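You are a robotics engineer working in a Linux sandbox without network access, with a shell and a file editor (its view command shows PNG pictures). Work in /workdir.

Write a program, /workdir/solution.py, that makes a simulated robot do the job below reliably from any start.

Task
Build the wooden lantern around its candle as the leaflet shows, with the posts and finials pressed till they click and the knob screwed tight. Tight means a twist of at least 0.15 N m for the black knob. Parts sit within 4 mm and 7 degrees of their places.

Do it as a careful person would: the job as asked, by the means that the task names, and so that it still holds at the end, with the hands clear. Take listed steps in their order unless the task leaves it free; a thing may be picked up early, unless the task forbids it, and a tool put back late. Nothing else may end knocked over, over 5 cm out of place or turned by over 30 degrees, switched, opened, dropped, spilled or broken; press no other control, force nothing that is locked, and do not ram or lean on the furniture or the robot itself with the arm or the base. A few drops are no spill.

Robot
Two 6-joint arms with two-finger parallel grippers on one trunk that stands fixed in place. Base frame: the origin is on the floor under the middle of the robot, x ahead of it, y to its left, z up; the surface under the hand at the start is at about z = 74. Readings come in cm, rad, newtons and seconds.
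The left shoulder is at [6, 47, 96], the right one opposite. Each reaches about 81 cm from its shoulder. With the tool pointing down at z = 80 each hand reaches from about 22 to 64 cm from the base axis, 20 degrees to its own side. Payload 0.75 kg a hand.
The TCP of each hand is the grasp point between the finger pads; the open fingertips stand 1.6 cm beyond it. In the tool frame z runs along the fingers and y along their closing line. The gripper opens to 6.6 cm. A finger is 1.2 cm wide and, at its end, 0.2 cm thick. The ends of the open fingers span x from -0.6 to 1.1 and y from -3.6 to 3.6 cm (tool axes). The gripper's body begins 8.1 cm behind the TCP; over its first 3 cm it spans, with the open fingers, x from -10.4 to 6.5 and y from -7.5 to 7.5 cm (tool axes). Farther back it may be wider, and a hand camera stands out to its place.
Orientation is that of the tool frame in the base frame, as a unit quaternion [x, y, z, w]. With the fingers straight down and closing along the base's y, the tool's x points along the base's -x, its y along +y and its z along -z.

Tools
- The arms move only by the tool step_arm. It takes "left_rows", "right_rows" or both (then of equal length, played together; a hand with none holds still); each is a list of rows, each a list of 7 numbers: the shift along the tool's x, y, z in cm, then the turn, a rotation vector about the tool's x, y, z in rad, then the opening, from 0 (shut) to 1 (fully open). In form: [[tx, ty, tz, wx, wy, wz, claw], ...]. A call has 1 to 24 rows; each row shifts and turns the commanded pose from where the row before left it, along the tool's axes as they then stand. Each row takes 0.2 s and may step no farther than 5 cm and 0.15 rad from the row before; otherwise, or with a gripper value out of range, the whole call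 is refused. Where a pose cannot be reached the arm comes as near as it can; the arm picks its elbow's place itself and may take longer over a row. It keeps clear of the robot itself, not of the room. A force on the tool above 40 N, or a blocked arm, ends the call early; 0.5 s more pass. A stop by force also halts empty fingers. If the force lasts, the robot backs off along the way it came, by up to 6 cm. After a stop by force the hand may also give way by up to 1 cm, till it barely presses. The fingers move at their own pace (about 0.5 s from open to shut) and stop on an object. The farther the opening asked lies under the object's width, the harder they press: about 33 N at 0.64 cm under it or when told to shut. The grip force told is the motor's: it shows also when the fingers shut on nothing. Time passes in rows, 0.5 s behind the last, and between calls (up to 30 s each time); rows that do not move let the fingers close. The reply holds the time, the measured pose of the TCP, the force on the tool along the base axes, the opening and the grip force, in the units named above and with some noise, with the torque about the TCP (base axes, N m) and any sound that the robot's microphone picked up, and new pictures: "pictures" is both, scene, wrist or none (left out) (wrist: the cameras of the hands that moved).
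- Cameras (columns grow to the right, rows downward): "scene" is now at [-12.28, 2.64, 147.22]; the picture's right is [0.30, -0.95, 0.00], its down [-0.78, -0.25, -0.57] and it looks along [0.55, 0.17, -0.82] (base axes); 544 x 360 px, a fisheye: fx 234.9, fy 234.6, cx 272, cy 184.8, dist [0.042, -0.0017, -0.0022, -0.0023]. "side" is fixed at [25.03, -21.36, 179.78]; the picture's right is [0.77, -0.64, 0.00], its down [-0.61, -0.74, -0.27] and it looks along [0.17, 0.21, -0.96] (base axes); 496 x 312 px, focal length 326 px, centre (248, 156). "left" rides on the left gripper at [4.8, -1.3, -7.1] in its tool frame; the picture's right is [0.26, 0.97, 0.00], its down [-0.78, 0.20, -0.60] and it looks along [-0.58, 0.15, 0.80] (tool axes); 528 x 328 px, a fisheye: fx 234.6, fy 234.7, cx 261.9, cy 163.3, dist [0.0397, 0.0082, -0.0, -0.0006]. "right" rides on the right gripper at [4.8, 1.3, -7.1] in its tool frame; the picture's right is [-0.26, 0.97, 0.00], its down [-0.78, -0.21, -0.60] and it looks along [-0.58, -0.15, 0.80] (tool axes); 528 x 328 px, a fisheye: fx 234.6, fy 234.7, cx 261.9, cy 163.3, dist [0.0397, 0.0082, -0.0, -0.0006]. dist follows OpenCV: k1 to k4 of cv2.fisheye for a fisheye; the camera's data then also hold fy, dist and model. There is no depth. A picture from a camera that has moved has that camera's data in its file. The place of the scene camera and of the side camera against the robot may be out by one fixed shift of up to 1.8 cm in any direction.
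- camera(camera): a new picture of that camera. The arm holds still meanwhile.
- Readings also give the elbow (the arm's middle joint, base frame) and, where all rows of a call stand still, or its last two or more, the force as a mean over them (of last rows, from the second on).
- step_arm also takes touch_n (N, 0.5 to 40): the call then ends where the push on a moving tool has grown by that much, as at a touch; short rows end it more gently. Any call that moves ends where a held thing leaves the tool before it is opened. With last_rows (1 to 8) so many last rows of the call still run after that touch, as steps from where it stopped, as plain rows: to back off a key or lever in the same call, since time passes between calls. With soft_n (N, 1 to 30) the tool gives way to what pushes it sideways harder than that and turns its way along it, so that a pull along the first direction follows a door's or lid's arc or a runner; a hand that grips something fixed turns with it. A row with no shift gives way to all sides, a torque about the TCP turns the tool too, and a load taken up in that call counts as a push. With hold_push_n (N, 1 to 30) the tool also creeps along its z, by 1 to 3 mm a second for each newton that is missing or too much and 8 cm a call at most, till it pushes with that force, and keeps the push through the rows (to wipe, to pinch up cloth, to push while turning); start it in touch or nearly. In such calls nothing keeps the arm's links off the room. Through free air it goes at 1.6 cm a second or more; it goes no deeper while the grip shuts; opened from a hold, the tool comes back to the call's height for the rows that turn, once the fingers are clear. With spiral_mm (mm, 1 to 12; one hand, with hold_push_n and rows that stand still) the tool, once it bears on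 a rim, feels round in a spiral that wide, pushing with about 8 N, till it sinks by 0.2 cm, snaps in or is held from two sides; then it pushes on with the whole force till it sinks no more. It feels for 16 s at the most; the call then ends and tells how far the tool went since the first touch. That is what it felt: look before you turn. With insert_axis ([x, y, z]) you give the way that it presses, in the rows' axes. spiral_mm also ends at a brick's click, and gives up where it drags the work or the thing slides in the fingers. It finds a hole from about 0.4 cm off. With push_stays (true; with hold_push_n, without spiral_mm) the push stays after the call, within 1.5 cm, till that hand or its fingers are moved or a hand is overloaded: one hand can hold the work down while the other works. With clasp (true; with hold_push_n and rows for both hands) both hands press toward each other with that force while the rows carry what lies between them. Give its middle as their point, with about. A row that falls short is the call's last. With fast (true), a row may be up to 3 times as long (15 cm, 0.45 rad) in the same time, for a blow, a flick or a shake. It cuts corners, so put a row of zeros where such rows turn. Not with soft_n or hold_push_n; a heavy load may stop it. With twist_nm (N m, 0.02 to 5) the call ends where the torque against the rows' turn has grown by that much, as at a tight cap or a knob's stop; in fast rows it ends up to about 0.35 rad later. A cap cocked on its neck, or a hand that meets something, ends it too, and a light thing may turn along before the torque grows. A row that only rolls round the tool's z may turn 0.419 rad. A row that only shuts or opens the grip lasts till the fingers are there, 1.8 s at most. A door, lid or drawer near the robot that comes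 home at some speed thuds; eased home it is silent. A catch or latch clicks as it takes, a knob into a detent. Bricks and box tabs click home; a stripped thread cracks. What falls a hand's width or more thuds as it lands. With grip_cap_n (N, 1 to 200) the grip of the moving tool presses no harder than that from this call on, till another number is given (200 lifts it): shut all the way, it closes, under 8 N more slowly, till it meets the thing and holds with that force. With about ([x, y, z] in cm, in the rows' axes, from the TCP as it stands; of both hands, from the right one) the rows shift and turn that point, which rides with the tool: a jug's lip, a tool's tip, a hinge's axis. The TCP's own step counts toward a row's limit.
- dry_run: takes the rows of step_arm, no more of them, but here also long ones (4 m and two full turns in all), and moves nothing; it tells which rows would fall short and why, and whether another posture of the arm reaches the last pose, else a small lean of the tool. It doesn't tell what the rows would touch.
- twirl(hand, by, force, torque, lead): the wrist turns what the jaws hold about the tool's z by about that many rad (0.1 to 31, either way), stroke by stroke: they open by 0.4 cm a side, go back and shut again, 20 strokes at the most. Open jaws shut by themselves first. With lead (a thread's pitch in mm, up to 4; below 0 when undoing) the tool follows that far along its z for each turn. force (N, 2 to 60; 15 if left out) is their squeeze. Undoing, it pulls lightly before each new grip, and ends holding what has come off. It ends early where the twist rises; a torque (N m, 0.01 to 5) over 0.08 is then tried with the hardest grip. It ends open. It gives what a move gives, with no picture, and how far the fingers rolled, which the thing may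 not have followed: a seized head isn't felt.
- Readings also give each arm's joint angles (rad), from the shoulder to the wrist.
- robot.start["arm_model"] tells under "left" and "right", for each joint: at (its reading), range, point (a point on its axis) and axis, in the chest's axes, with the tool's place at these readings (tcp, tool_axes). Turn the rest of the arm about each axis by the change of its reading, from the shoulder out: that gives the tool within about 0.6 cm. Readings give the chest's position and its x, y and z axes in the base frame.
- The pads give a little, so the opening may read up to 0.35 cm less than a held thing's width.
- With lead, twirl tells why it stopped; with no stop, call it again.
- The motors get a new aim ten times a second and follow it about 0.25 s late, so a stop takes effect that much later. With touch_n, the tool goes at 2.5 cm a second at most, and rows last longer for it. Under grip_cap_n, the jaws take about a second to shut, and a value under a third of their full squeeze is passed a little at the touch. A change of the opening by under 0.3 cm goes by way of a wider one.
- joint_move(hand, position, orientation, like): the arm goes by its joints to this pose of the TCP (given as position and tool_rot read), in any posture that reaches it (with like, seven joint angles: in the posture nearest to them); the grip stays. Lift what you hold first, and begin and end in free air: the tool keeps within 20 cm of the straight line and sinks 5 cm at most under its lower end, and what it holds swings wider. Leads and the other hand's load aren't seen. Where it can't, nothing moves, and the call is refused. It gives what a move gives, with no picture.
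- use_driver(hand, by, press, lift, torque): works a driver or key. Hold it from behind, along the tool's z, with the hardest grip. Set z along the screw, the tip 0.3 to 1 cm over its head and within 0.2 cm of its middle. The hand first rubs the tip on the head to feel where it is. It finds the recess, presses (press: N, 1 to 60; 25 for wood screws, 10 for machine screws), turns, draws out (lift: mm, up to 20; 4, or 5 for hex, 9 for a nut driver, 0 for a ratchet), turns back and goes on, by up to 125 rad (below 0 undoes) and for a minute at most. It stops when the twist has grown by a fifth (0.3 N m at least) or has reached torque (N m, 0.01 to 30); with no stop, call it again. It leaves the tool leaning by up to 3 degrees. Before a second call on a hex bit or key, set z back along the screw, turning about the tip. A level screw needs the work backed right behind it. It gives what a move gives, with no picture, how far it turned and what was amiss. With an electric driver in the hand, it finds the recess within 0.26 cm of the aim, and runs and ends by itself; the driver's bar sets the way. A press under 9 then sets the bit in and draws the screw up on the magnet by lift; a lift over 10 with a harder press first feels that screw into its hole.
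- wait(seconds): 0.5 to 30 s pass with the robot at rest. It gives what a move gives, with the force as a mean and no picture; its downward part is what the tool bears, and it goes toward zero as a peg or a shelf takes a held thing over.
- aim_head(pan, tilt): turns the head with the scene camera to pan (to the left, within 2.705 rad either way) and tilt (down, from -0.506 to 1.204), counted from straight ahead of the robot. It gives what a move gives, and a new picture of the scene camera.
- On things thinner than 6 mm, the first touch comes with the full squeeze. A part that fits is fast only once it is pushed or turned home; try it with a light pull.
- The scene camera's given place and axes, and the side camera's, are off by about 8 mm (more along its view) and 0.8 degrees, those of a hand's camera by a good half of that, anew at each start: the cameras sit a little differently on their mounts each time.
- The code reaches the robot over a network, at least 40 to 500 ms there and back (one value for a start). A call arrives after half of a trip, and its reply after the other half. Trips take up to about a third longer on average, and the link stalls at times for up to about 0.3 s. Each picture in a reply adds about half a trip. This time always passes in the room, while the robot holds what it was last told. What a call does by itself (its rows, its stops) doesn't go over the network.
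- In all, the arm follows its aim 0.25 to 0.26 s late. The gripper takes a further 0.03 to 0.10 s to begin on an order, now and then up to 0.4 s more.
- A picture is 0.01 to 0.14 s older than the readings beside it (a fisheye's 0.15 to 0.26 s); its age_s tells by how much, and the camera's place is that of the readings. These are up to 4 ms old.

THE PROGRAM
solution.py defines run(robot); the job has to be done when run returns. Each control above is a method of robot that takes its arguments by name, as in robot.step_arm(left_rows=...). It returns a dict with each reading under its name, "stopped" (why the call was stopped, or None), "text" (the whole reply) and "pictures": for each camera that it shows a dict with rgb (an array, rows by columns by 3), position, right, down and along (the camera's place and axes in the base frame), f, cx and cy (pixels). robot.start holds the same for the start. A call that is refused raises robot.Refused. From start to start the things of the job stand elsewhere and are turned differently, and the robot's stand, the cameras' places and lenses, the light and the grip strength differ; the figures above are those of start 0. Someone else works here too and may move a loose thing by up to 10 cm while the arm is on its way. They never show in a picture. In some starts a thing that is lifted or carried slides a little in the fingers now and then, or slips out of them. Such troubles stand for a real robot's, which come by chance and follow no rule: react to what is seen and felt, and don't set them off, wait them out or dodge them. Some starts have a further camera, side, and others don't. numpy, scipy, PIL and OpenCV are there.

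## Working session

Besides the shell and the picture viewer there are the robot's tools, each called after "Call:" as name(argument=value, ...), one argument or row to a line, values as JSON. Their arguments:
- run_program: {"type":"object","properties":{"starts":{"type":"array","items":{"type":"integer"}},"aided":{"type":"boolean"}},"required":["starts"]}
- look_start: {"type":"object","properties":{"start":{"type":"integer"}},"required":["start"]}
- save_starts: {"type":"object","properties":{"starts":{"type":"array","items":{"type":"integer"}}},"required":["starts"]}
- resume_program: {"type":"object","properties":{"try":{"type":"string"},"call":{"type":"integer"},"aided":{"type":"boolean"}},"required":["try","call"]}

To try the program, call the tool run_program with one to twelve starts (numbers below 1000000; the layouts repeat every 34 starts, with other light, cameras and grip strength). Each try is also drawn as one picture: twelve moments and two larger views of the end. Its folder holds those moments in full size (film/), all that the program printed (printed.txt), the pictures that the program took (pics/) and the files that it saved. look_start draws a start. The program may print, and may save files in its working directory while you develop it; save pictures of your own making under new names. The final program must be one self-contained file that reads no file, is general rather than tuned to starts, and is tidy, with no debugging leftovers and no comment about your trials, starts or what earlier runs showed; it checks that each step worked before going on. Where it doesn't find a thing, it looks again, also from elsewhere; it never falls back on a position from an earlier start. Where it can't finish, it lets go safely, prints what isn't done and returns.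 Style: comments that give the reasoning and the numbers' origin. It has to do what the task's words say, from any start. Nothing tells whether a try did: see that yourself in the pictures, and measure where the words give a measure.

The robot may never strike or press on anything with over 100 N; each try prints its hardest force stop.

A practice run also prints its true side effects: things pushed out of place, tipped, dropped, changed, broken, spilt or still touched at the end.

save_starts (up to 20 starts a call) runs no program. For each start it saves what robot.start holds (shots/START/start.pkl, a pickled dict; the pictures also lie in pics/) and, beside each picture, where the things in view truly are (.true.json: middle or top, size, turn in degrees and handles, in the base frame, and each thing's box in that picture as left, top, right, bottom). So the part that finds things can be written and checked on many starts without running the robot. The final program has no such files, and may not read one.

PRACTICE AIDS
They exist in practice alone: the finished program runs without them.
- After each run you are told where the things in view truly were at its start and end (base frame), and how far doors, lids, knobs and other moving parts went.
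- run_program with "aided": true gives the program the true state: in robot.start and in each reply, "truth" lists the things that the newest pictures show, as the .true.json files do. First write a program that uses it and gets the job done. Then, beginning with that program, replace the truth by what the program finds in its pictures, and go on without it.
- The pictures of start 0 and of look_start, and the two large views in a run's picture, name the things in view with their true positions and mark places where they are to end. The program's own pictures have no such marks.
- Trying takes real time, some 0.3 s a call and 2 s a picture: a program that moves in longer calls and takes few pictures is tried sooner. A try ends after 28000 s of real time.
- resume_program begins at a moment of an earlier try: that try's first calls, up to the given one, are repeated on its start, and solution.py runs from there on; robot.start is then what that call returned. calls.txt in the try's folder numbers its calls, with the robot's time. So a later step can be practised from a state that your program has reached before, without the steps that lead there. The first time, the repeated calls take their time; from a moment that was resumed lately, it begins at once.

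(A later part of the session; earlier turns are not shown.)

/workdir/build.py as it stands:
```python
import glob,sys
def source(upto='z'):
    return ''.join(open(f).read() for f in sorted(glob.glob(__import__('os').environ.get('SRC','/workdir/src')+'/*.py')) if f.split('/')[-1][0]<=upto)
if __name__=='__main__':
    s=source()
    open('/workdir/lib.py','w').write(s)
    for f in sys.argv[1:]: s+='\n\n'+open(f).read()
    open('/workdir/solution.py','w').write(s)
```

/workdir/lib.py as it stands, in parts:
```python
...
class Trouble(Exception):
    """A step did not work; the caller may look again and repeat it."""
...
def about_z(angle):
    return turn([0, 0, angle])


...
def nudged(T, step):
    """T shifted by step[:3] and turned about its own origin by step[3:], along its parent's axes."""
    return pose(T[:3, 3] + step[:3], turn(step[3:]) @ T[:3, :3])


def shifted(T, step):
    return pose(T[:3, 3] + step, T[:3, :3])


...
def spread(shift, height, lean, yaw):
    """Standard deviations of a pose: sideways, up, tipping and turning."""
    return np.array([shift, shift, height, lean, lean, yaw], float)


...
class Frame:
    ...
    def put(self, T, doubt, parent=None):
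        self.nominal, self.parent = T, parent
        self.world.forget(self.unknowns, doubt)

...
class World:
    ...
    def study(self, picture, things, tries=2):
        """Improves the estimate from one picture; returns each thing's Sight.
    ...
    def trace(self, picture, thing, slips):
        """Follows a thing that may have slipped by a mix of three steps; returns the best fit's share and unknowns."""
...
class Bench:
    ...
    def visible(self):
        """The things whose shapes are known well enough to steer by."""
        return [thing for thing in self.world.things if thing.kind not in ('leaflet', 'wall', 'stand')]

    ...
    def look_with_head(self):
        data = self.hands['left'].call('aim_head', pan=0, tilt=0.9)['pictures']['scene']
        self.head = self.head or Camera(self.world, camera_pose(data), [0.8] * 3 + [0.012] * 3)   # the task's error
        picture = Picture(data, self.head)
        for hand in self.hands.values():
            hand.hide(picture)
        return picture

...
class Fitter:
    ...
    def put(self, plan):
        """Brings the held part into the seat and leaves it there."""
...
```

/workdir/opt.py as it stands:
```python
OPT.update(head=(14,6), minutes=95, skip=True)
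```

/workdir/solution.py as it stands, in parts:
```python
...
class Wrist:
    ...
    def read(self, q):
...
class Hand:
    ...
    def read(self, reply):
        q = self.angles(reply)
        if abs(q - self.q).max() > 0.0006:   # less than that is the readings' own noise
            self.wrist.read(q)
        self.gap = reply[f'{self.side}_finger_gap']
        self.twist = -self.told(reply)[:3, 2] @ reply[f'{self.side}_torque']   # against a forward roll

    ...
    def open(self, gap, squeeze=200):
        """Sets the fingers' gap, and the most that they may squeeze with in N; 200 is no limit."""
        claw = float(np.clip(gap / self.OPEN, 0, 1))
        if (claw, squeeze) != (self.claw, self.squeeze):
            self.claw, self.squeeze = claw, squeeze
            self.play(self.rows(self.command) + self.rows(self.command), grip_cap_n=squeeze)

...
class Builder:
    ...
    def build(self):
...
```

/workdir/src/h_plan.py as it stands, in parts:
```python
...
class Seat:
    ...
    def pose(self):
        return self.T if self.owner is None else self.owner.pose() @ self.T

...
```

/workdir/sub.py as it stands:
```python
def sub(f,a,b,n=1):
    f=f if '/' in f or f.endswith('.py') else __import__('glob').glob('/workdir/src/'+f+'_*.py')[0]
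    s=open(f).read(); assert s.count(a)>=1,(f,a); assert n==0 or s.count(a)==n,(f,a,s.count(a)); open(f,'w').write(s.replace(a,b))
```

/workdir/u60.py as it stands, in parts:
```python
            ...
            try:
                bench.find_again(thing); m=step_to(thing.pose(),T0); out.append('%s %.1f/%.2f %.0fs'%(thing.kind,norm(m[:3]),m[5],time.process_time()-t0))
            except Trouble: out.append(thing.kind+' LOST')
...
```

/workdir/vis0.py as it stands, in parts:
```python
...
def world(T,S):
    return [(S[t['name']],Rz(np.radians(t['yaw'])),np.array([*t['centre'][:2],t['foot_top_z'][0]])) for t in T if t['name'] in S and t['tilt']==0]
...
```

```bash
cd /workdir; export OMP_NUM_THREADS=1 OPENBLAS_NUM_THREADS=1; python - <<'E'
from sub import sub
sub('g','''        picture = self.look_with_head()
        share, unknowns = self.world.trace(picture, thing, 6 * self.SLIDES)
        if share < 0.4:
            raise Trouble(f'the {thing.kind} is not to be found')
        thing.put(nudged(thing.nominal, np.array(unknowns)), spread(0.5, 0.02, 0.002, 0.05))
        self.world.study(picture, self.visible())
''','''        picture, old, doubt = self.look_with_head(), thing.pose(), spread(0.5, 0.02, 0.002, 0.05)
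        starts = [old] + [shifted(old, 8 * about_z(angle)[0]) for angle in np.arange(6) * np.pi / 3]   # it goes by up to 10 cm
        best = 0.4, old
        for start in starts:
            thing.put(start, doubt)
            share, unknowns = self.world.trace(picture, thing, 5 * self.SLIDES)
            if share > best[0]:
                best = share, nudged(start, np.array(unknowns))
            if share > 0.7:
                break
        thing.put(best[1], doubt)
        if best[1] is old:
            raise Trouble(f'the {thing.kind} is not to be found')
        self.world.study(picture, self.visible())
''')
E
sed -i "s/out.append('%s %.1f\/%.2f %.0fs'%(thing.kind,norm(m\[:3\]),m\[5\],time.process_time()-t0))/out.append('%s %.1f\/%.2f %.0fs %s'%(thing.kind,norm(m[:3]),m[5],time.process_time()-t0,' '.join(l.split()[4] for l in open('\/tmp\/rp\/log.txt') if ' trace ' in l)))/" u60.py; timeout 570 python u60.py 71 76 78 70
```

```text
71 326 panel ['base 0.5/-0.00 59s 0.54 0.44 0.25 0.25 0.54 0.67 0.78', 'base 0.5/-0.00 4s 0.75', 'base 0.5/0.00 2s 0.76', 'tray 0.5/-0.00 6s 0.60 0.85']
71 326 panel ['base 0.5/0.00 10s 0.60 0.78', 'base 0.5/0.00 2s 0.77', 'base 0.5/0.00 2s 0.76', 'tray 0.4/-0.00 1s 0.78']
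76 310 panel ['base 0.1/-0.01 48s 0.37 0.37 0.33 0.30 0.31 0.82', 'base 0.1/0.00 7s 0.77', 'base 0.0/-0.01 2s 0.80', 'tray 0.1/-0.00 5s 0.93']
76 665 bead ['base 0.0/-0.00 25s 0.54 0.80', 'base 0.0/-0.00 13s 0.72', 'base 0.0/-0.01 13s 0.74', 'tray 0.1/0.00 1s 0.87']
78 332 panel ['base 0.7/0.00 30s 0.45 0.31 0.33 0.82', 'base 0.7/0.00 10s 0.67 0.82', 'base 0.7/0.00 3s 0.81', 'tray 0.5/-0.00 1s 0.87']
78 734 bead ['base 0.6/0.02 15s 0.61 0.76', 'base 0.6/0.02 15s 0.72', 'base 0.6/0.02 10s 0.75', 'tray 0.0/0.01 1s 0.95']
70 339 panel ['base 0.3/-0.01 29s 0.48 0.21 0.37 0.84', 'base 0.3/-0.01 2s 0.85', 'base 0.3/-0.01 1s 0.88', 'tray 0.5/0.03 2s 0.87']
```

```bash
cd /workdir; export OMP_NUM_THREADS=1 OPENBLAS_NUM_THREADS=1; timeout 570 python fake.py 12 14 2>&1 | tail -30; grep " X " /tmp/fake12.txt /tmp/fake14.txt | head -20; cat /tmp/pc.txt | tail -n +9
```

```text
The lantern is built.
12 ok site [35.  6.] t 1321 cpu 160 pics 242 moves 25 hard: bea:l:4.9 lar:r:7.3 kno:l:6.8 fin:l:7.8 dis:r:2.8 sma:r:3.2
The lantern is built.
14 ok site [31.  3.] t 1277 cpu 127 pics 240 moves 25 hard: kno:l:5.7 fin:l:6.7 med:r:6.4 bas:r:4.8
15 ok [36.  1.] T *fin:l7 *fin:r6 *lar:r7 can:r4 kno:l7 fin:r4
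16 ok [36.  5.]  *kno:l5 *fin:l9 lar:l6
23 ok [36.  6.]  *kno:l5 *bea:l5 *fin:l6 *med:r8
24 ok [35.  6.]  *fin:l7 *fin:l7 *kno:l5
25 ok [35. -3.]  *bea:r5 *fin:l8 *lar:r7 *kno:l13 *kno:r6 pan:l5
26 ok [31. -5.]  *kno:r4 *lar:r6 pan:l6 fin:r4
27 ok [36.  8.]  *kno:l7 *fin:r11 *lar:l9 bea:l4 fin:l6 fin:r5
28 ok [41. 13.]  *fin:l7 *kno:l5 lar:r6 med:r5 sma:r4 fin:l5
29 ok [35.  7.]  *lar:l8 *med:r8 *kno:l5 *fin:r11 *fin:l7 can:r9 sma:r6
30 ok [30.  2.]  *lar:r7 bea:l6 fin:r6
31 ok [40. -3.] T *lar:r7 pos:l6 pan:l6 pan:l4 med:r4 kno:r8 fin:r10 fin:r5 fin:r5
32 ok [30.  4.]  *lar:r7 *kno:l6 sma:r4 fin:r9 fin:r5
33 ok [31.  4.]  *fin:l7 *med:r7 *kno:l5
```

```bash
cd /workdir; export OMP_NUM_THREADS=1 OPENBLAS_NUM_THREADS=1; pkill -f pl.py; echo 'OPT.update(minutes=108, skip=True)' > opt.py; python - <<'E'
s=open('build.py').read()
s=s.replace("s+='\\n\\n'+open(f).read()","s+='\\n\\n'+open(f).read().replace(\"exec(open('/workdir/opt.py').read())\",open('/workdir/opt.py').read())")
open('build.py','w').write(s)
E
python build.py harness.py; grep -n "OPT.update(minutes" solution.py; grep -c "opt.py" solution.py; cp -r src /tmp/src_run023
```

```text
2537:OPT.update(minutes=108, skip=True)
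0
```

Call:
run_program(
  starts=[80,81,82,83,84,85,86,87,88,89,90,91],
  aided=true,
)

```text
start 80: the program ran to its end; ended at 2674 s after 1124 calls; force stops 0; side effects: none; picture: runs/023_start80/film.png
truly, at the start (base frame, cm): lantern base middle [52.0, 10.4, 75.3], turned -169.0 degrees; candle dish middle [57.2, -7.5, 74.7], turned 97.0 degrees; battery candle middle [49.2, -31.3, 78.9], turned 0.0 degrees; cross panel middle [46.7, 43.1, 80.9], turned -90.0 degrees; cross panel middle [51.9, 43.1, 80.9], turned -90.0 degrees; cross panel middle [57.1, 43.2, 80.9], turned -90.0 degrees; cross panel middle [62.3, 43.2, 80.9], turned -90.0 degrees; roof plate middle [61.3, -23.5, 79.5], turned 180.0 degrees; large roof block middle [34.1, 1.8, 74.6], turned 166.0 degrees; medium roof block middle [35.8, -6.2, 74.6], turned -80.0 degrees; small roof block middle [30.0, -25.9, 74.6], turned -29.0 degrees; white bead middle [40.3, 11.5, 74.9], turned -135.0 degrees; corner post middle [46.8, 30.1, 82.0], turned -90.0 degrees; corner post middle [52.0, 30.1, 82.0], turned -90.0 degrees; corner post middle [57.2, 30.2, 82.0], turned -90.0 degrees; corner post middle [62.4, 30.2, 82.0], turned -90.0 degrees
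truly, at the end (base frame, cm): lantern base middle [34.9, 6.5, 75.3], turned -179.0 degrees; candle dish middle [34.9, 6.6, 76.7], turned 105.0 degrees; battery candle middle [34.9, 6.6, 81.2], turned -94.0 degrees; cross panel middle [34.9, 1.5, 82.4], turned -180.0 degrees; cross panel middle [39.8, 6.5, 82.4], turned 91.0 degrees; cross panel middle [29.9, 6.4, 82.4], turned -90.0 degrees; cross panel middle [34.8, 11.5, 82.4], turned -179.0 degrees; roof plate middle [34.9, 6.6, 92.9], turned -90.0 degrees; large roof block middle [34.9, 6.6, 91.1], turned -180.0 degrees; medium roof block middle [34.9, 6.6, 92.3], turned -90.0 degrees; small roof block middle [34.9, 6.6, 93.5], turned -90.0 degrees; white bead middle [34.8, 6.6, 95.0], turned -75.0 degrees; corner post middle [39.9, 1.5, 82.3], turned -180.0 degrees; corner post middle [29.9, 1.4, 82.3], turned -179.0 degrees; corner post middle [39.8, 11.5, 82.3], turned 0.0 degrees; corner post middle [29.8, 11.4, 82.3], turned -90.0 degrees
Trouble: the medium block is not quite in its place
The fingers closed to 2.48 cm on the knob.
Trouble: the knob is not where it was
Trouble: the finial has not clicked
Trouble: the finial has not clicked
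The lantern is built.
calls 1124 pics 404 cpu 352 left 0 skipped []

start 81: the program ran to its end; ended at 2004 s after 1000 calls; force stops 0; side effects: none; picture: runs/023_start81/film.png
truly, at the start (base frame, cm): lantern base middle [51.0, -1.7, 75.3], turned -89.0 degrees; candle dish middle [54.3, -39.0, 75.2], turned -6.0 degrees; battery candle middle [37.8, -15.4, 78.4], turned 125.0 degrees; cross panel middle [39.0, 29.5, 80.9], turned -90.0 degrees; cross panel middle [44.2, 29.5, 80.9], turned -90.0 degrees; cross panel middle [49.4, 29.5, 80.9], turned -90.0 degrees; cross panel middle [54.6, 29.5, 80.9], turned -90.0 degrees; roof plate middle [41.4, -30.1, 79.6], turned 16.0 degrees; large roof block middle [37.9, -26.2, 75.1], turned -90.0 degrees; medium roof block middle [62.4, -55.5, 74.6], turned -25.0 degrees; small roof block middle [37.6, -3.0, 74.6], turned 104.0 degrees; white bead middle [31.9, 3.1, 74.9], turned -78.0 degrees; corner post middle [39.0, 16.5, 82.0], turned -90.0 degrees; corner post middle [44.2, 16.5, 82.0], turned -90.0 degrees; corner post middle [49.4, 16.5, 82.0], turned -90.0 degrees; corner post middle [54.6, 16.5, 82.0], turned -90.0 degrees
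truly, at the end (base frame, cm): lantern base middle [30.3, -0.2, 75.3], turned -97.0 degrees; candle dish middle [30.3, -0.2, 76.7], turned 83.0 degrees; battery candle middle [30.3, -0.2, 81.2], turned -136.0 degrees; cross panel middle [29.8, -5.2, 82.4], turned 173.0 degrees; cross panel middle [35.3, -0.8, 82.4], turned 83.0 degrees; cross panel middle [25.3, 0.3, 82.4], turned -97.0 degrees; cross panel middle [31.0, 4.8, 82.4], turned -7.0 degrees; roof plate middle [30.3, -0.2, 92.9], turned 173.0 degrees; large roof block middle [30.4, -0.1, 91.1], turned 83.0 degrees; medium roof block middle [30.4, -0.1, 92.3], turned 83.0 degrees; small roof block middle [30.3, -0.1, 93.5], turned 172.0 degrees; white bead middle [30.3, -0.1, 95.0], turned 91.0 degrees; corner post middle [34.7, -5.8, 82.3], turned 172.0 degrees; corner post middle [24.8, -4.6, 82.3], turned 172.0 degrees; corner post middle [35.9, 4.1, 82.3], turned 82.0 degrees; corner post middle [26.0, 5.4, 82.3], turned 173.0 degrees
The lantern is built.
calls 1000 pics 348 cpu 255 left 0 skipped []

start 82: the program ran to its end; ended at 2629 s after 1109 calls; force stops 0; side effects: none; picture: runs/023_start82/film.png
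truly, at the start (base frame, cm): lantern base middle [54.7, -1.0, 75.3], turned -96.0 degrees; candle dish middle [40.3, -50.0, 74.7], turned 19.0 degrees; battery candle middle [38.9, -28.7, 78.9], turned 154.0 degrees; cross panel middle [41.5, 32.8, 80.9], turned -87.0 degrees; cross panel middle [46.7, 33.0, 80.9], turned -87.0 degrees; cross panel middle [51.9, 33.3, 80.9], turned -87.0 degrees; cross panel middle [57.1, 33.5, 80.9], turned -87.0 degrees; roof plate middle [55.1, -25.0, 79.6], turned -82.0 degrees; large roof block middle [62.3, -50.4, 74.6], turned 101.0 degrees; medium roof block middle [41.2, -9.5, 74.6], turned 114.0 degrees; small roof block middle [32.4, -25.2, 75.1], turned 163.0 degrees; white bead middle [26.4, 24.7, 74.9], turned -131.0 degrees; corner post middle [42.2, 19.8, 82.0], turned -87.0 degrees; corner post middle [47.4, 20.0, 82.0], turned -87.0 degrees; corner post middle [52.6, 20.3, 82.0], turned -87.0 degrees; corner post middle [57.7, 20.6, 82.0], turned -87.0 degrees
truly, at the end (base frame, cm): lantern base middle [30.5, 2.1, 75.3], turned -100.0 degrees; candle dish middle [30.5, 2.1, 76.7], turned -51.0 degrees; battery candle middle [30.6, 2.0, 81.2], turned 61.0 degrees; cross panel middle [29.6, -2.8, 82.4], turned 170.0 degrees; cross panel middle [35.5, 1.1, 82.4], turned 80.0 degrees; cross panel middle [25.6, 3.0, 82.4], turned -100.0 degrees; cross panel middle [31.4, 7.1, 82.4], turned -11.0 degrees; roof plate middle [30.6, 2.1, 92.9], turned -10.0 degrees; large roof block middle [30.6, 2.2, 91.1], turned -100.0 degrees; medium roof block middle [30.6, 2.2, 92.3], turned 80.0 degrees; small roof block middle [30.6, 2.2, 93.5], turned 79.0 degrees; white bead middle [30.7, 2.1, 95.0], turned -66.0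 degrees; corner post middle [34.6, -3.7, 82.3], turned 168.0 degrees; corner post middle [24.7, -1.9, 82.3], turned 168.0 degrees; corner post middle [36.4, 6.1, 82.3], turned 170.0 degrees; corner post middle [26.5, 7.9, 82.3], turned 170.0 degrees
The lantern is built.
calls 1109 pics 394 cpu 327 left 0 skipped []

start 83: the program ran to its end; ended at 2310 s after 1074 calls; force stops 0; side effects: none; picture: runs/023_start83/film.png
truly, at the start (base frame, cm): lantern base middle [56.4, -7.3, 75.3], turned 88.0 degrees; candle dish middle [45.1, -56.6, 74.7], turned 137.0 degrees; battery candle middle [77.6, -48.1, 78.4], turned -73.0 degrees; cross panel middle [45.9, 28.9, 80.9], turned -98.0 degrees; cross panel middle [51.0, 28.2, 80.9], turned -98.0 degrees; cross panel middle [56.2, 27.5, 80.9], turned -98.0 degrees; cross panel middle [61.4, 26.8, 80.9], turned -98.0 degrees; roof plate middle [48.0, -35.8, 79.2], turned -174.0 degrees; large roof block middle [38.3, -0.2, 74.6], turned -150.0 degrees; medium roof block middle [35.6, -47.3, 75.1], turned -84.0 degrees; small roof block middle [57.3, -40.9, 75.1], turned -40.0 degrees; white bead middle [37.2, 33.9, 75.4], turned -92.0 degrees; corner post middle [44.1, 16.1, 82.0], turned -98.0 degrees; corner post middle [49.3, 15.3, 82.0], turned -98.0 degrees; corner post middle [54.4, 14.6, 82.0], turned -98.0 degrees; corner post middle [59.6, 13.9, 82.0], turned -98.0 degrees
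truly, at the end (base frame, cm): lantern base middle [35.0, 0.3, 75.3], turned 85.0 degrees; candle dish middle [35.0, 0.4, 76.7], turned -100.0 degrees; battery candle middle [35.1, 0.4, 81.2], turned -77.0 degrees; cross panel middle [34.6, -4.7, 82.4], turned 175.0 degrees; cross panel middle [40.0, -0.2, 82.4], turned 85.0 degrees; cross panel middle [30.0, 0.7, 82.4], turned -95.0 degrees; cross panel middle [35.5, 5.2, 82.4], turned -5.0 degrees; roof plate middle [35.0, 0.3, 92.9], turned -5.0 degrees; large roof block middle [35.1, 0.3, 91.1], turned 85.0 degrees; medium roof block middle [35.0, 0.3, 92.3], turned 175.0 degrees; small roof block middle [35.0, 0.3, 93.5], turned -6.0 degrees; white bead middle [35.0, 0.2, 95.0], turned 14.0 degrees; corner post middle [39.5, -5.1, 82.3], turned 173.0 degrees; corner post middle [29.6, -4.2, 82.3], turned 174.0 degrees; corner post middle [40.4, 4.8, 82.3], turned -96.0 degrees; corner post middle [30.5, 5.7, 82.3], turned -95.0 degrees
Trouble: the finial has not clicked
The lantern is built.
calls 1074 pics 371 cpu 306 left 0 skipped []

start 84: the program ran to its end; ended at 1845 s after 952 calls; force stops 1, the hardest at 40 N; side effects: none; picture: runs/023_start84/film.png
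truly, at the start (base frame, cm): lantern base middle [40.4, 4.0, 75.3], turned 93.0 degrees; candle dish middle [55.8, -44.2, 74.7], turned 144.0 degrees; battery candle middle [33.3, -40.9, 78.4], turned -80.0 degrees; cross panel middle [44.0, 39.5, 80.9], turned -90.0 degrees; cross panel middle [49.2, 39.5, 80.9], turned -90.0 degrees; cross panel middle [54.4, 39.5, 80.9], turned -90.0 degrees; cross panel middle [59.6, 39.5, 80.9], turned -90.0 degrees; roof plate middle [53.6, -15.9, 79.6], turned -147.0 degrees; large roof block middle [61.9, 5.9, 74.6], turned 48.0 degrees; medium roof block middle [40.3, -31.8, 75.1], turned 89.0 degrees; small roof block middle [46.0, -34.2, 75.1], turned -173.0 degrees; white bead middle [31.2, 39.1, 74.9], turned 104.0 degrees; corner post middle [44.0, 26.5, 82.0], turned -90.0 degrees; corner post middle [49.2, 26.5, 82.0], turned -90.0 degrees; corner post middle [54.4, 26.5, 82.0], turned -90.0 degrees; corner post middle [59.6, 26.5, 82.0], turned -90.0 degrees
truly, at the end (base frame, cm): lantern base middle [35.9, 6.0, 75.3], turned 86.0 degrees; candle dish middle [35.8, 6.1, 76.7], turned 63.0 degrees; battery candle middle [35.9, 6.1, 81.2], turned -136.0 degrees; cross panel middle [35.5, 1.0, 82.4], turned -4.0 degrees; cross panel middle [40.8, 5.6, 82.4], turned -94.0 degrees; cross panel middle [30.9, 6.3, 82.4], turned 86.0 degrees; cross panel middle [36.3, 11.0, 82.4], turned -4.0 degrees; roof plate middle [35.9, 6.1, 92.9], turned -94.0 degrees; large roof block middle [35.8, 6.1, 91.1], turned -2.0 degrees; medium roof block middle [35.9, 6.1, 92.3], turned -3.0 degrees; small roof block middle [46.0, -34.2, 75.1], turned -172.0 degrees; white bead middle [35.8, 6.1, 94.8], turned -166.0 degrees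; corner post middle [40.5, 0.7, 82.3], turned 175.0 degrees; corner post middle [30.5, 1.4, 82.3], turned -5.0 degrees; corner post middle [41.2, 10.6, 82.3], turned -4.0 degrees; corner post middle [31.2, 11.4, 82.3], turned 175.0 degrees
Trouble: no hand can bring the small block to its place
Trouble: no hand can bring the small block to its place
Trouble: no hand can bring the small block to its place
Trouble: no hand can bring the small block to its place
Trouble: no hand can bring the small block to its place
Trouble: no hand can bring the small block to its place
Not done: small block, bead, knob, finial, finial, finial, finial
Trouble: the left arm was stopped: stopped in row 1 (left hand): the force on the tool passed its limit at 40 N (the readings are from after the stop); the commanded pose is now the measured one
Trouble: the finial has not clicked
The lantern is built.
calls 952 pics 317 cpu 325 left 0 skipped ['small block']

start 85: the program ran to its end; ended at 2170 s after 1234 calls; force stops 2, the hardest at 43 N; side effects: none; picture: runs/023_start85/film.png
truly, at the start (base frame, cm): lantern base middle [59.4, 6.7, 75.3], turned -109.0 degrees; candle dish middle [64.4, -44.8, 74.7], turned -165.0 degrees; battery candle middle [35.5, -22.0, 78.9], turned 66.0 degrees; cross panel middle [44.0, 39.5, 80.9], turned -90.0 degrees; cross panel middle [49.2, 39.5, 80.9], turned -90.0 degrees; cross panel middle [54.4, 39.5, 80.9], turned -90.0 degrees; cross panel middle [59.6, 39.5, 80.9], turned -90.0 degrees; roof plate middle [37.8, 2.2, 77.9], turned 141.0 degrees; large roof block middle [42.9, -16.2, 75.1], turned -90.0 degrees; medium roof block middle [48.0, -29.9, 75.1], turned 50.0 degrees; small roof block middle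 [29.6, -10.7, 74.6], turned -16.0 degrees; white bead middle [38.0, 15.2, 74.9], turned 170.0 degrees; corner post middle [44.0, 26.5, 82.0], turned -90.0 degrees; corner post middle [49.2, 26.5, 82.0], turned -90.0 degrees; corner post middle [54.4, 26.5, 82.0], turned -90.0 degrees; corner post middle [59.6, 26.5, 82.0], turned -90.0 degrees
truly, at the end (base frame, cm): lantern base middle [34.9, 3.8, 75.3], turned -93.0 degrees; candle dish middle [34.9, 3.7, 76.7], turned -111.0 degrees; battery candle middle [34.9, 3.7, 81.2], turned -39.0 degrees; cross panel middle [34.6, -1.3, 82.4], turned 177.0 degrees; cross panel middle [39.9, 3.4, 82.4], turned 87.0 degrees; cross panel middle [29.9, 4.0, 82.4], turned -93.0 degrees; cross panel middle [35.2, 8.8, 82.4], turned -3.0 degrees; roof plate middle [34.9, 3.7, 92.9], turned 177.0 degrees; large roof block middle [34.9, 3.8, 91.1], turned 87.0 degrees; medium roof block middle [34.9, 3.8, 92.3], turned -3.0 degrees; small roof block middle [34.9, 3.8, 93.5], turned -92.0 degrees; white bead middle [34.9, 3.8, 95.0], turned -5.0 degrees; corner post middle [39.6, -1.5, 82.3], turned 175.0 degrees; corner post middle [29.6, -0.9, 82.3], turned 176.0 degrees; corner post middle [40.2, 8.5, 82.3], turned -94.0 degrees; corner post middle [30.2, 9.0, 82.3], turned 176.0 degrees
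The fingers closed to 0.0 cm on the base.
Trouble: the base is not where it was
Trouble: the finial does not go in
Trouble: the right arm was stopped: stopped in row 4 (right hand): the force on the tool passed its limit at 40 N (the readings are from after the stop); the commanded pose is now the measured one
Trouble: the right arm was stopped: stopped in row 1 (right hand): the force on the tool passed its limit at 43 N (the readings are from after the stop); the commanded pose is now the measured one
Trouble: the finial has not clicked
The lantern is built.
calls 1234 pics 480 cpu 328 left 0 skipped []

start 86: the program ran to its end; ended at 1871 s after 928 calls; force stops 0; side effects: none; picture: runs/023_start86/film.png
truly, at the start (base frame, cm): lantern base middle [55.1, 1.5, 75.3], turned -9.0 degrees; candle dish middle [34.9, -12.0, 74.7], turned -59.0 degrees; battery candle middle [53.9, -40.3, 78.9], turned 32.0 degrees; cross panel middle [37.2, 35.2, 80.9], turned -85.0 degrees; cross panel middle [42.3, 35.6, 80.9], turned -85.0 degrees; cross panel middle [47.5, 36.1, 80.9], turned -85.0 degrees; cross panel middle [52.7, 36.5, 80.9], turned -85.0 degrees; roof plate middle [39.5, -51.2, 79.0], turned 174.0 degrees; large roof block middle [65.5, -31.6, 74.6], turned 14.0 degrees; medium roof block middle [47.5, -12.1, 74.6], turned -171.0 degrees; small roof block middle [51.3, -21.4, 75.1], turned 7.0 degrees; white bead middle [34.8, 21.0, 75.4], turned 93.0 degrees; corner post middle [38.2, 22.2, 82.0], turned -85.0 degrees; corner post middle [43.4, 22.7, 82.0], turned -85.0 degrees; corner post middle [48.6, 23.1, 82.0], turned -85.0 degrees; corner post middle [53.8, 23.5, 82.0], turned -85.0 degrees
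truly, at the end (base frame, cm): lantern base middle [30.2, 4.2, 75.3], turned 0.0 degrees; candle dish middle [30.2, 4.2, 76.7], turned 11.0 degrees; battery candle middle [30.2, 4.3, 81.2], turned 89.0 degrees; cross panel middle [30.2, -0.8, 82.4], turned 180.0 degrees; cross panel middle [35.2, 4.2, 82.4], turned 90.0 degrees; cross panel middle [25.2, 4.2, 82.4], turned 90.0 degrees; cross panel middle [30.3, 9.2, 82.4], turned 180.0 degrees; roof plate middle [30.3, 4.2, 92.9], turned 0.0 degrees; large roof block middle [30.3, 4.2, 91.1], turned 90.0 degrees; medium roof block middle [30.3, 4.2, 92.3], turned 179.0 degrees; small roof block middle [51.3, -21.4, 75.1], turned 7.0 degrees; white bead middle [30.3, 4.3, 94.8], turned -163.0 degrees; corner post middle [35.2, -0.8, 82.3], turned 179.0 degrees; corner post middle [25.2, -0.8, 82.3], turned -92.0 degrees; corner post middle [35.3, 9.2, 82.3], turned -92.0 degrees; corner post middle [25.3, 9.2, 82.3], turned 178.0 degrees
Trouble: no hand can bring the small block to its place
Trouble: no hand can bring the small block to its place
Trouble: no hand can bring the small block to its place
Trouble: no hand can bring the small block to its place
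Trouble: no hand can bring the small block to its place
Trouble: no hand can bring the small block to its place
Not done: small block, bead, knob, finial, finial, finial, finial
Trouble: the finial has not clicked
Trouble: the finial has not clicked
The lantern is built.
calls 928 pics 307 cpu 313 left 0 skipped ['small block']

start 87: the program ran to its end; ended at 2288 s after 1019 calls; force stops 0; side effects: none; picture: runs/023_start87/film.png
truly, at the start (base frame, cm): lantern base middle [55.3, -3.5, 75.3], turned 16.0 degrees; candle dish middle [51.2, -55.8, 74.7], turned 100.0 degrees; battery candle middle [74.2, -30.5, 78.4], turned 107.0 degrees; cross panel middle [45.4, 29.4, 80.9], turned -87.0 degrees; cross panel middle [50.6, 29.7, 80.9], turned -87.0 degrees; cross panel middle [55.8, 30.0, 80.9], turned -87.0 degrees; cross panel middle [61.0, 30.3, 80.9], turned -87.0 degrees; roof plate middle [50.5, -29.5, 79.4], turned 18.0 degrees; large roof block middle [34.9, -15.4, 74.6], turned 160.0 degrees; medium roof block middle [41.6, 1.3, 74.6], turned -48.0 degrees; small roof block middle [53.6, -46.3, 75.1], turned -179.0 degrees; white bead middle [52.1, 22.3, 75.4], turned 162.0 degrees; corner post middle [46.1, 16.5, 82.0], turned -87.0 degrees; corner post middle [51.3, 16.7, 82.0], turned -87.0 degrees; corner post middle [56.5, 17.0, 82.0], turned -87.0 degrees; corner post middle [61.7, 17.3, 82.0], turned -87.0 degrees
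truly, at the end (base frame, cm): lantern base middle [36.0, -3.4, 75.3], turned -13.0 degrees; candle dish middle [36.0, -3.4, 76.7], turned 118.0 degrees; battery candle middle [36.1, -3.4, 81.2], turned 39.0 degrees; cross panel middle [35.0, -8.3, 82.4], turned 167.0 degrees; cross panel middle [40.9, -4.6, 82.4], turned 77.0 degrees; cross panel middle [31.1, -2.3, 82.4], turned -103.0 degrees; cross panel middle [37.2, 1.4, 82.4], turned -13.0 degrees; roof plate middle [36.0, -3.4, 92.9], turned 76.0 degrees; large roof block middle [36.0, -3.4, 91.1], turned 166.0 degrees; medium roof block middle [36.0, -3.4, 92.3], turned 75.0 degrees; small roof block middle [36.0, -3.4, 93.5], turned -105.0 degrees; white bead middle [36.1, -3.4, 95.0], turned 8.0 degrees; corner post middle [39.8, -9.4, 82.3], turned 167.0 degrees; corner post middle [30.0, -7.1, 82.3], turned 166.0 degrees; corner post middle [42.0, 0.3, 82.3], turned -104.0 degrees; corner post middle [32.3, 2.6, 82.3], turned -103.0 degrees
Trouble: the base is not where it was
Trouble: the right arm was stopped: stopped in row 10 (right hand): the held thing left the tool; the commanded pose is now the measured one
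Trouble: the roof is not where it was
Trouble: the small block is not where it was
The lantern is built.
calls 1019 pics 344 cpu 254 left 0 skipped []

start 88: the program ran to its end; ended at 1864 s after 943 calls; force stops 0; side effects: none; picture: runs/023_start88/film.png
truly, at the start (base frame, cm): lantern base middle [55.5, -8.3, 75.3], turned -100.0 degrees; candle dish middle [32.9, -58.2, 74.7], turned 5.0 degrees; battery candle middle [57.2, -52.8, 78.9], turned -177.0 degrees; cross panel middle [45.8, 27.5, 80.9], turned -98.0 degrees; cross panel middle [51.0, 26.8, 80.9], turned -98.0 degrees; cross panel middle [56.1, 26.1, 80.9], turned -98.0 degrees; cross panel middle [61.3, 25.4, 80.9], turned -98.0 degrees; roof plate middle [51.1, -35.0, 79.6], turned 151.0 degrees; large roof block middle [42.1, -20.5, 74.6], turned -94.0 degrees; medium roof block middle [33.4, -8.6, 74.6], turned 31.0 degrees; small roof block middle [59.9, -22.7, 74.6], turned 95.0 degrees; white bead middle [41.0, 0.8, 74.9], turned -22.0 degrees; corner post middle [44.1, 14.6, 82.0], turned -98.0 degrees; corner post middle [49.3, 13.9, 82.0], turned -98.0 degrees; corner post middle [54.4, 13.2, 82.0], turned -98.0 degrees; corner post middle [59.6, 12.6, 82.0], turned -98.0 degrees
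truly, at the end (base frame, cm): lantern base middle [35.8, -4.8, 75.3], turned -101.0 degrees; candle dish middle [35.7, -4.7, 76.7], turned -38.0 degrees; battery candle middle [35.8, -4.6, 81.2], turned 17.0 degrees; cross panel middle [34.9, -9.7, 82.4], turned 169.0 degrees; cross panel middle [40.7, -5.7, 82.4], turned -101.0 degrees; cross panel middle [30.9, -3.8, 82.4], turned -101.0 degrees; cross panel middle [36.8, 0.2, 82.4], turned -11.0 degrees; roof plate middle [35.9, -4.7, 92.9], turned 79.0 degrees; large roof block middle [35.9, -4.7, 91.1], turned 169.0 degrees; medium roof block middle [35.8, -4.7, 92.3], turned -101.0 degrees; small roof block middle [35.8, -4.7, 93.5], turned 169.0 degrees; white bead middle [35.8, -4.7, 95.0], turned 40.0 degrees; corner post middle [39.7, -10.6, 82.3], turned 168.0 degrees; corner post middle [29.9, -8.7, 82.3], turned 168.0 degrees; corner post middle [41.7, -0.8, 82.3], turned -102.0 degrees; corner post middle [31.9, 1.1, 82.3], turned 168.0 degrees
Trouble: the bead is not where it was
The lantern is built.
calls 943 pics 318 cpu 231 left 0 skipped []

start 89: the program ran to its end; ended at 1783 s after 936 calls; force stops 0; side effects: none; picture: runs/023_start89/film.png
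truly, at the start (base frame, cm): lantern base middle [47.2, 3.2, 75.3], turned -1.0 degrees; candle dish middle [45.2, -37.6, 75.2], turned -177.0 degrees; battery candle middle [41.2, -48.1, 78.4], turned -121.0 degrees; cross panel middle [38.7, 37.8, 80.9], turned -81.0 degrees; cross panel middle [43.9, 38.7, 80.9], turned -81.0 degrees; cross panel middle [49.0, 39.5, 80.9], turned -81.0 degrees; cross panel middle [54.1, 40.3, 80.9], turned -81.0 degrees; roof plate middle [50.7, -20.4, 79.6], turned -86.0 degrees; large roof block middle [31.5, -20.1, 75.1], turned -79.0 degrees; medium roof block middle [36.5, -34.7, 75.1], turned 25.0 degrees; small roof block middle [34.6, -10.6, 74.6], turned -150.0 degrees; white bead middle [49.9, 30.6, 75.4], turned 100.0 degrees; corner post middle [40.8, 25.0, 82.0], turned -81.0 degrees; corner post middle [45.9, 25.8, 82.0], turned -81.0 degrees; corner post middle [51.1, 26.7, 82.0], turned -81.0 degrees; corner post middle [56.2, 27.5, 82.0], turned -81.0 degrees
truly, at the end (base frame, cm): lantern base middle [30.2, 4.1, 75.3], turned -1.0 degrees; candle dish middle [30.2, 4.0, 76.7], turned -40.0 degrees; battery candle middle [30.2, 4.1, 81.2], turned 165.0 degrees; cross panel middle [30.2, -1.0, 82.4], turned 180.0 degrees; cross panel middle [35.3, 4.0, 82.4], turned -90.0 degrees; cross panel middle [25.3, 4.2, 82.4], turned -90.0 degrees; cross panel middle [30.3, 9.1, 82.4], turned 180.0 degrees; roof plate middle [30.3, 4.1, 92.9], turned -1.0 degrees; large roof block middle [30.3, 4.1, 91.1], turned -180.0 degrees; medium roof block middle [30.3, 4.1, 92.3], turned -90.0 degrees; small roof block middle [30.3, 4.1, 93.5], turned 180.0 degrees; white bead middle [30.3, 4.1, 95.0], turned 29.0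 degrees; corner post middle [35.2, -1.0, 82.3], turned 178.0 degrees; corner post middle [25.2, -0.9, 82.3], turned 88.0 degrees; corner post middle [35.3, 9.0, 82.3], turned 88.0 degrees; corner post middle [25.3, 9.1, 82.3], turned -91.0 degrees
The lantern is built.
calls 936 pics 327 cpu 239 left 0 skipped []

start 90: the program ran to its end; ended at 2650 s after 1227 calls; force stops 0; side effects: ln finial2 on the floor; picture: runs/023_start90/film.png
truly, at the start (base frame, cm): lantern base middle [49.5, 10.6, 75.3], turned -98.0 degrees; candle dish middle [56.3, -2.5, 74.7], turned -89.0 degrees; battery candle middle [71.2, -20.4, 78.4], turned -83.0 degrees; cross panel middle [45.7, 46.9, 80.9], turned -89.0 degrees; cross panel middle [50.9, 47.0, 80.9], turned -89.0 degrees; cross panel middle [56.1, 47.1, 80.9], turned -89.0 degrees; cross panel middle [61.3, 47.1, 80.9], turned -89.0 degrees; roof plate middle [38.7, -6.7, 79.6], turned -83.0 degrees; medium roof block middle [35.2, 1.7, 74.6], turned -163.0 degrees; small roof block middle [50.0, -30.4, 75.1], turned -3.0 degrees; white bead middle [57.7, 39.1, 75.4], turned -84.0 degrees; corner post middle [45.9, 33.9, 82.0], turned -89.0 degrees; corner post middle [51.1, 34.0, 82.0], turned -89.0 degrees; corner post middle [56.3, 34.1, 82.0], turned -89.0 degrees; corner post middle [61.5, 34.1, 82.0], turned -89.0 degrees; black knob middle [65.4, 18.8, 75.5], turned 49.0 degrees
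truly, at the end (base frame, cm): lantern base middle [35.7, 8.3, 75.3], turned -92.0 degrees; candle dish middle [35.8, 8.3, 76.7], turned -48.0 degrees; battery candle middle [35.8, 8.3, 81.2], turned -23.0 degrees; cross panel middle [35.6, 3.3, 82.4], turned 179.0 degrees; cross panel middle [40.7, 8.1, 82.4], turned 89.0 degrees; cross panel middle [30.7, 8.4, 82.4], turned -91.0 degrees; cross panel middle [35.9, 13.3, 82.4], turned 179.0 degrees; roof plate middle [35.8, 8.3, 92.9], turned -92.0 degrees; large roof block middle [35.7, 8.3, 91.1], turned 90.0 degrees; medium roof block middle [35.7, 8.3, 92.3], turned 90.0 degrees; small roof block middle [35.8, 8.3, 93.5], turned 180.0 degrees; white bead middle [35.8, 8.3, 95.0], turned -117.0 degrees; corner post middle [40.6, 3.2, 82.3], turned -93.0 degrees; corner post middle [30.6, 3.4, 82.3], turned 177.0 degrees; corner post middle [40.9, 13.1, 82.3], turned -92.0 degrees; corner post middle [30.9, 13.4, 82.3], turned -93.0 degrees
The fingers closed to 1.98 cm on the finial.
Trouble: the finial is not where it was
Trouble: the finial does not go in
Trouble: the finial is not where it was
The fingers closed to 0.46 cm on the finial.
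Trouble: the finial is not where it was
The fingers closed to 0.49 cm on the finial.
Trouble: the finial is not where it was
The fingers closed to 0.48 cm on the finial.
Trouble: the finial is not where it was
The fingers closed to 0.47 cm on the finial.
Trouble: the finial is not where it was
Not done: finial, finial
The lantern is built.
calls 1227 pics 448 cpu 484 left 0 skipped ['finial']

start 91: the program ran to its end; ended at 2243 s after 1105 calls; force stops 0; side effects: none; picture: runs/023_start91/film.png
truly, at the start (base frame, cm): lantern base middle [58.9, 8.3, 75.3], turned -165.0 degrees; candle dish middle [51.0, -31.3, 75.2], turned 83.0 degrees; battery candle middle [69.9, -44.8, 78.4], turned -118.0 degrees; cross panel middle [45.6, 45.1, 80.9], turned -101.0 degrees; cross panel middle [50.7, 44.0, 80.9], turned -101.0 degrees; cross panel middle [55.7, 43.0, 80.9], turned -101.0 degrees; cross panel middle [60.8, 42.0, 80.9], turned -101.0 degrees; roof plate middle [59.0, -8.6, 79.2], turned -92.0 degrees; large roof block middle [44.0, -19.1, 75.1], turned -79.0 degrees; medium roof block middle [32.8, -5.4, 74.6], turned -31.0 degrees; small roof block middle [29.6, -39.8, 74.6], turned -154.0 degrees; white bead middle [40.7, 4.7, 74.9], turned 156.0 degrees; corner post middle [43.0, 32.3, 82.0], turned -101.0 degrees; corner post middle [48.1, 31.3, 82.0], turned -101.0 degrees; corner post middle [53.2, 30.3, 82.0], turned -101.0 degrees; corner post middle [58.3, 29.2, 82.0], turned -101.0 degrees
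truly, at the end (base frame, cm): lantern base middle [34.7, 6.8, 75.3], turned 175.0 degrees; candle dish middle [34.6, 6.8, 76.7], turned -116.0 degrees; battery candle middle [34.7, 6.8, 81.2], turned -66.0 degrees; cross panel middle [34.2, 1.8, 82.4], turned -5.0 degrees; cross panel middle [39.6, 6.3, 82.4], turned -95.0 degrees; cross panel middle [29.7, 7.2, 82.4], turned -95.0 degrees; cross panel middle [35.2, 11.7, 82.4], turned 174.0 degrees; roof plate middle [34.8, 6.8, 92.9], turned -5.0 degrees; large roof block middle [34.8, 6.8, 91.1], turned 87.0 degrees; medium roof block middle [34.8, 6.8, 92.3], turned -92.0 degrees; small roof block middle [34.8, 6.8, 93.5], turned 86.0 degrees; white bead middle [34.8, 6.8, 95.0], turned 122.0 degrees; corner post middle [39.2, 1.4, 82.3], turned 175.0 degrees; corner post middle [29.3, 2.3, 82.3], turned 174.0 degrees; corner post middle [40.1, 11.3, 82.3], turned -95.0 degrees; corner post middle [30.2, 12.2, 82.3], turned -6.0 degrees
Trouble: the finial does not go in
The lantern is built.
calls 1105 pics 408 cpu 320 left 0 skipped []
```

```bash
cd /workdir
for s in 80 81 82 83 84 85 86 87 88 89 90 91; do echo "== $s $(grep '===== end' runs/023_start$s/log.txt)"; grep " X " runs/023_start$s/log.txt | cut -c1-170 | uniq -f3 | head -12; done; ls runs/023_start80 | head -20; cat runs/023_start80/printed.txt | tail -5
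```

```text
== 80 [1124 2673s] ===== end cpu 352 min 73
[667 1514s]  X  new Trouble('the medium block is not quite in its place') < step add
[794 1828s]  X  new Missing('the knob is not where it was') < step add carry_out transfer begin take
[1046 2486s]  X  new Trouble('the finial has not clicked') < step add
== 81 [1000 2004s] ===== end cpu 255 min 57
== 82 [1109 2629s] ===== end cpu 327 min 70
== 83 [1074 2310s] ===== end cpu 306 min 66
[968 2055s]  X  new Trouble('the finial has not clicked') < step add
== 84 [952 1845s] ===== end cpu 325 min 56
[581 1032s]  X  new Trouble('no hand can bring the small block to its place') < step add plan
[600 1093s]  X  new Trouble('the left arm was stopped: stopped in row 1 (left hand): the force on the tool passed its limit at 40 N (the readings are from after the stop)
[934 1803s]  X  new Trouble('the finial has not clicked') < step add
== 85 [1234 2170s] ===== end cpu 328 min 70
[92 210s]  X  new Missing('the base is not where it was') < step move_base slide begin take
[1124 1953s]  X  new Trouble('the finial does not go in') < step add carry_out transfer put insert enter
[1134 1975s]  X  recover Trouble('the right arm was stopped: stopped in row 4 (right hand): the force on the tool passed its limit at 40 N (the readings are from after th
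[1136 1977s]  X  recover Trouble('the right arm was stopped: stopped in row 1 (right hand): the force on the tool passed its limit at 43 N (the readings are from after th
[1213 2111s]  X  new Trouble('the finial has not clicked') < step add
== 86 [928 1871s] ===== end cpu 313 min 58
[572 1053s]  X  new Trouble('no hand can bring the small block to its place') < step add plan
[808 1605s]  X  new Trouble('the finial has not clicked') < step add
== 87 [1019 2288s] ===== end cpu 254 min 62
[128 332s]  X  new Missing('the base is not where it was') < step move_base slide begin take approach expect
[572 1281s]  X  new Trouble('the right arm was stopped: stopped in row 10 (right hand): the held thing left the tool; the commanded pose is now the measured one') < step 
[576 1283s]  X  recover Missing('the roof is not where it was') < recover confirm
[699 1514s]  X  new Missing('the small block is not where it was') < step add carry_out transfer begin take approach expect
== 88 [943 1864s] ===== end cpu 231 min 53
[64 161s]  X  new Missing('the bead is not where it was') < step move_base make_room carry_out transfer put confirm
== 89 [936 1783s] ===== end cpu 239 min 52
== 90 [1227 2650s] ===== end cpu 484 min 77
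[898 1918s]  X  new Missing('the finial is not where it was') < step add carry_out transfer begin take
[1041 2129s]  X  new Trouble('the finial does not go in') < step add carry_out transfer put insert enter
[1050 2137s]  X  recover Missing('the finial is not where it was') < recover confirm
[1077 2238s]  X  new Missing('the finial is not where it was') < step add carry_out transfer begin take
== 91 [1105 2243s] ===== end cpu 320 min 68
[1007 2031s]  X  new Trouble('the finial does not go in') < step add carry_out transfer put insert enter
calls.txt
cp0.pkl
cp1001.pkl
cp1046.pkl
cp1062.pkl
cp1101.pkl
cp1124.pkl
cp145.pkl
cp174.pkl
cp204.pkl
cp239.pkl
cp271.pkl
cp304.pkl
cp358.pkl
cp399.pkl
cp41.pkl
cp456.pkl
cp503.pkl
cp549.pkl
cp580.pkl
Trouble: the knob is not where it was
Trouble: the finial has not clicked
Trouble: the finial has not clicked
The lantern is built.
calls 1124 pics 404 cpu 352 left 0 skipped []
```

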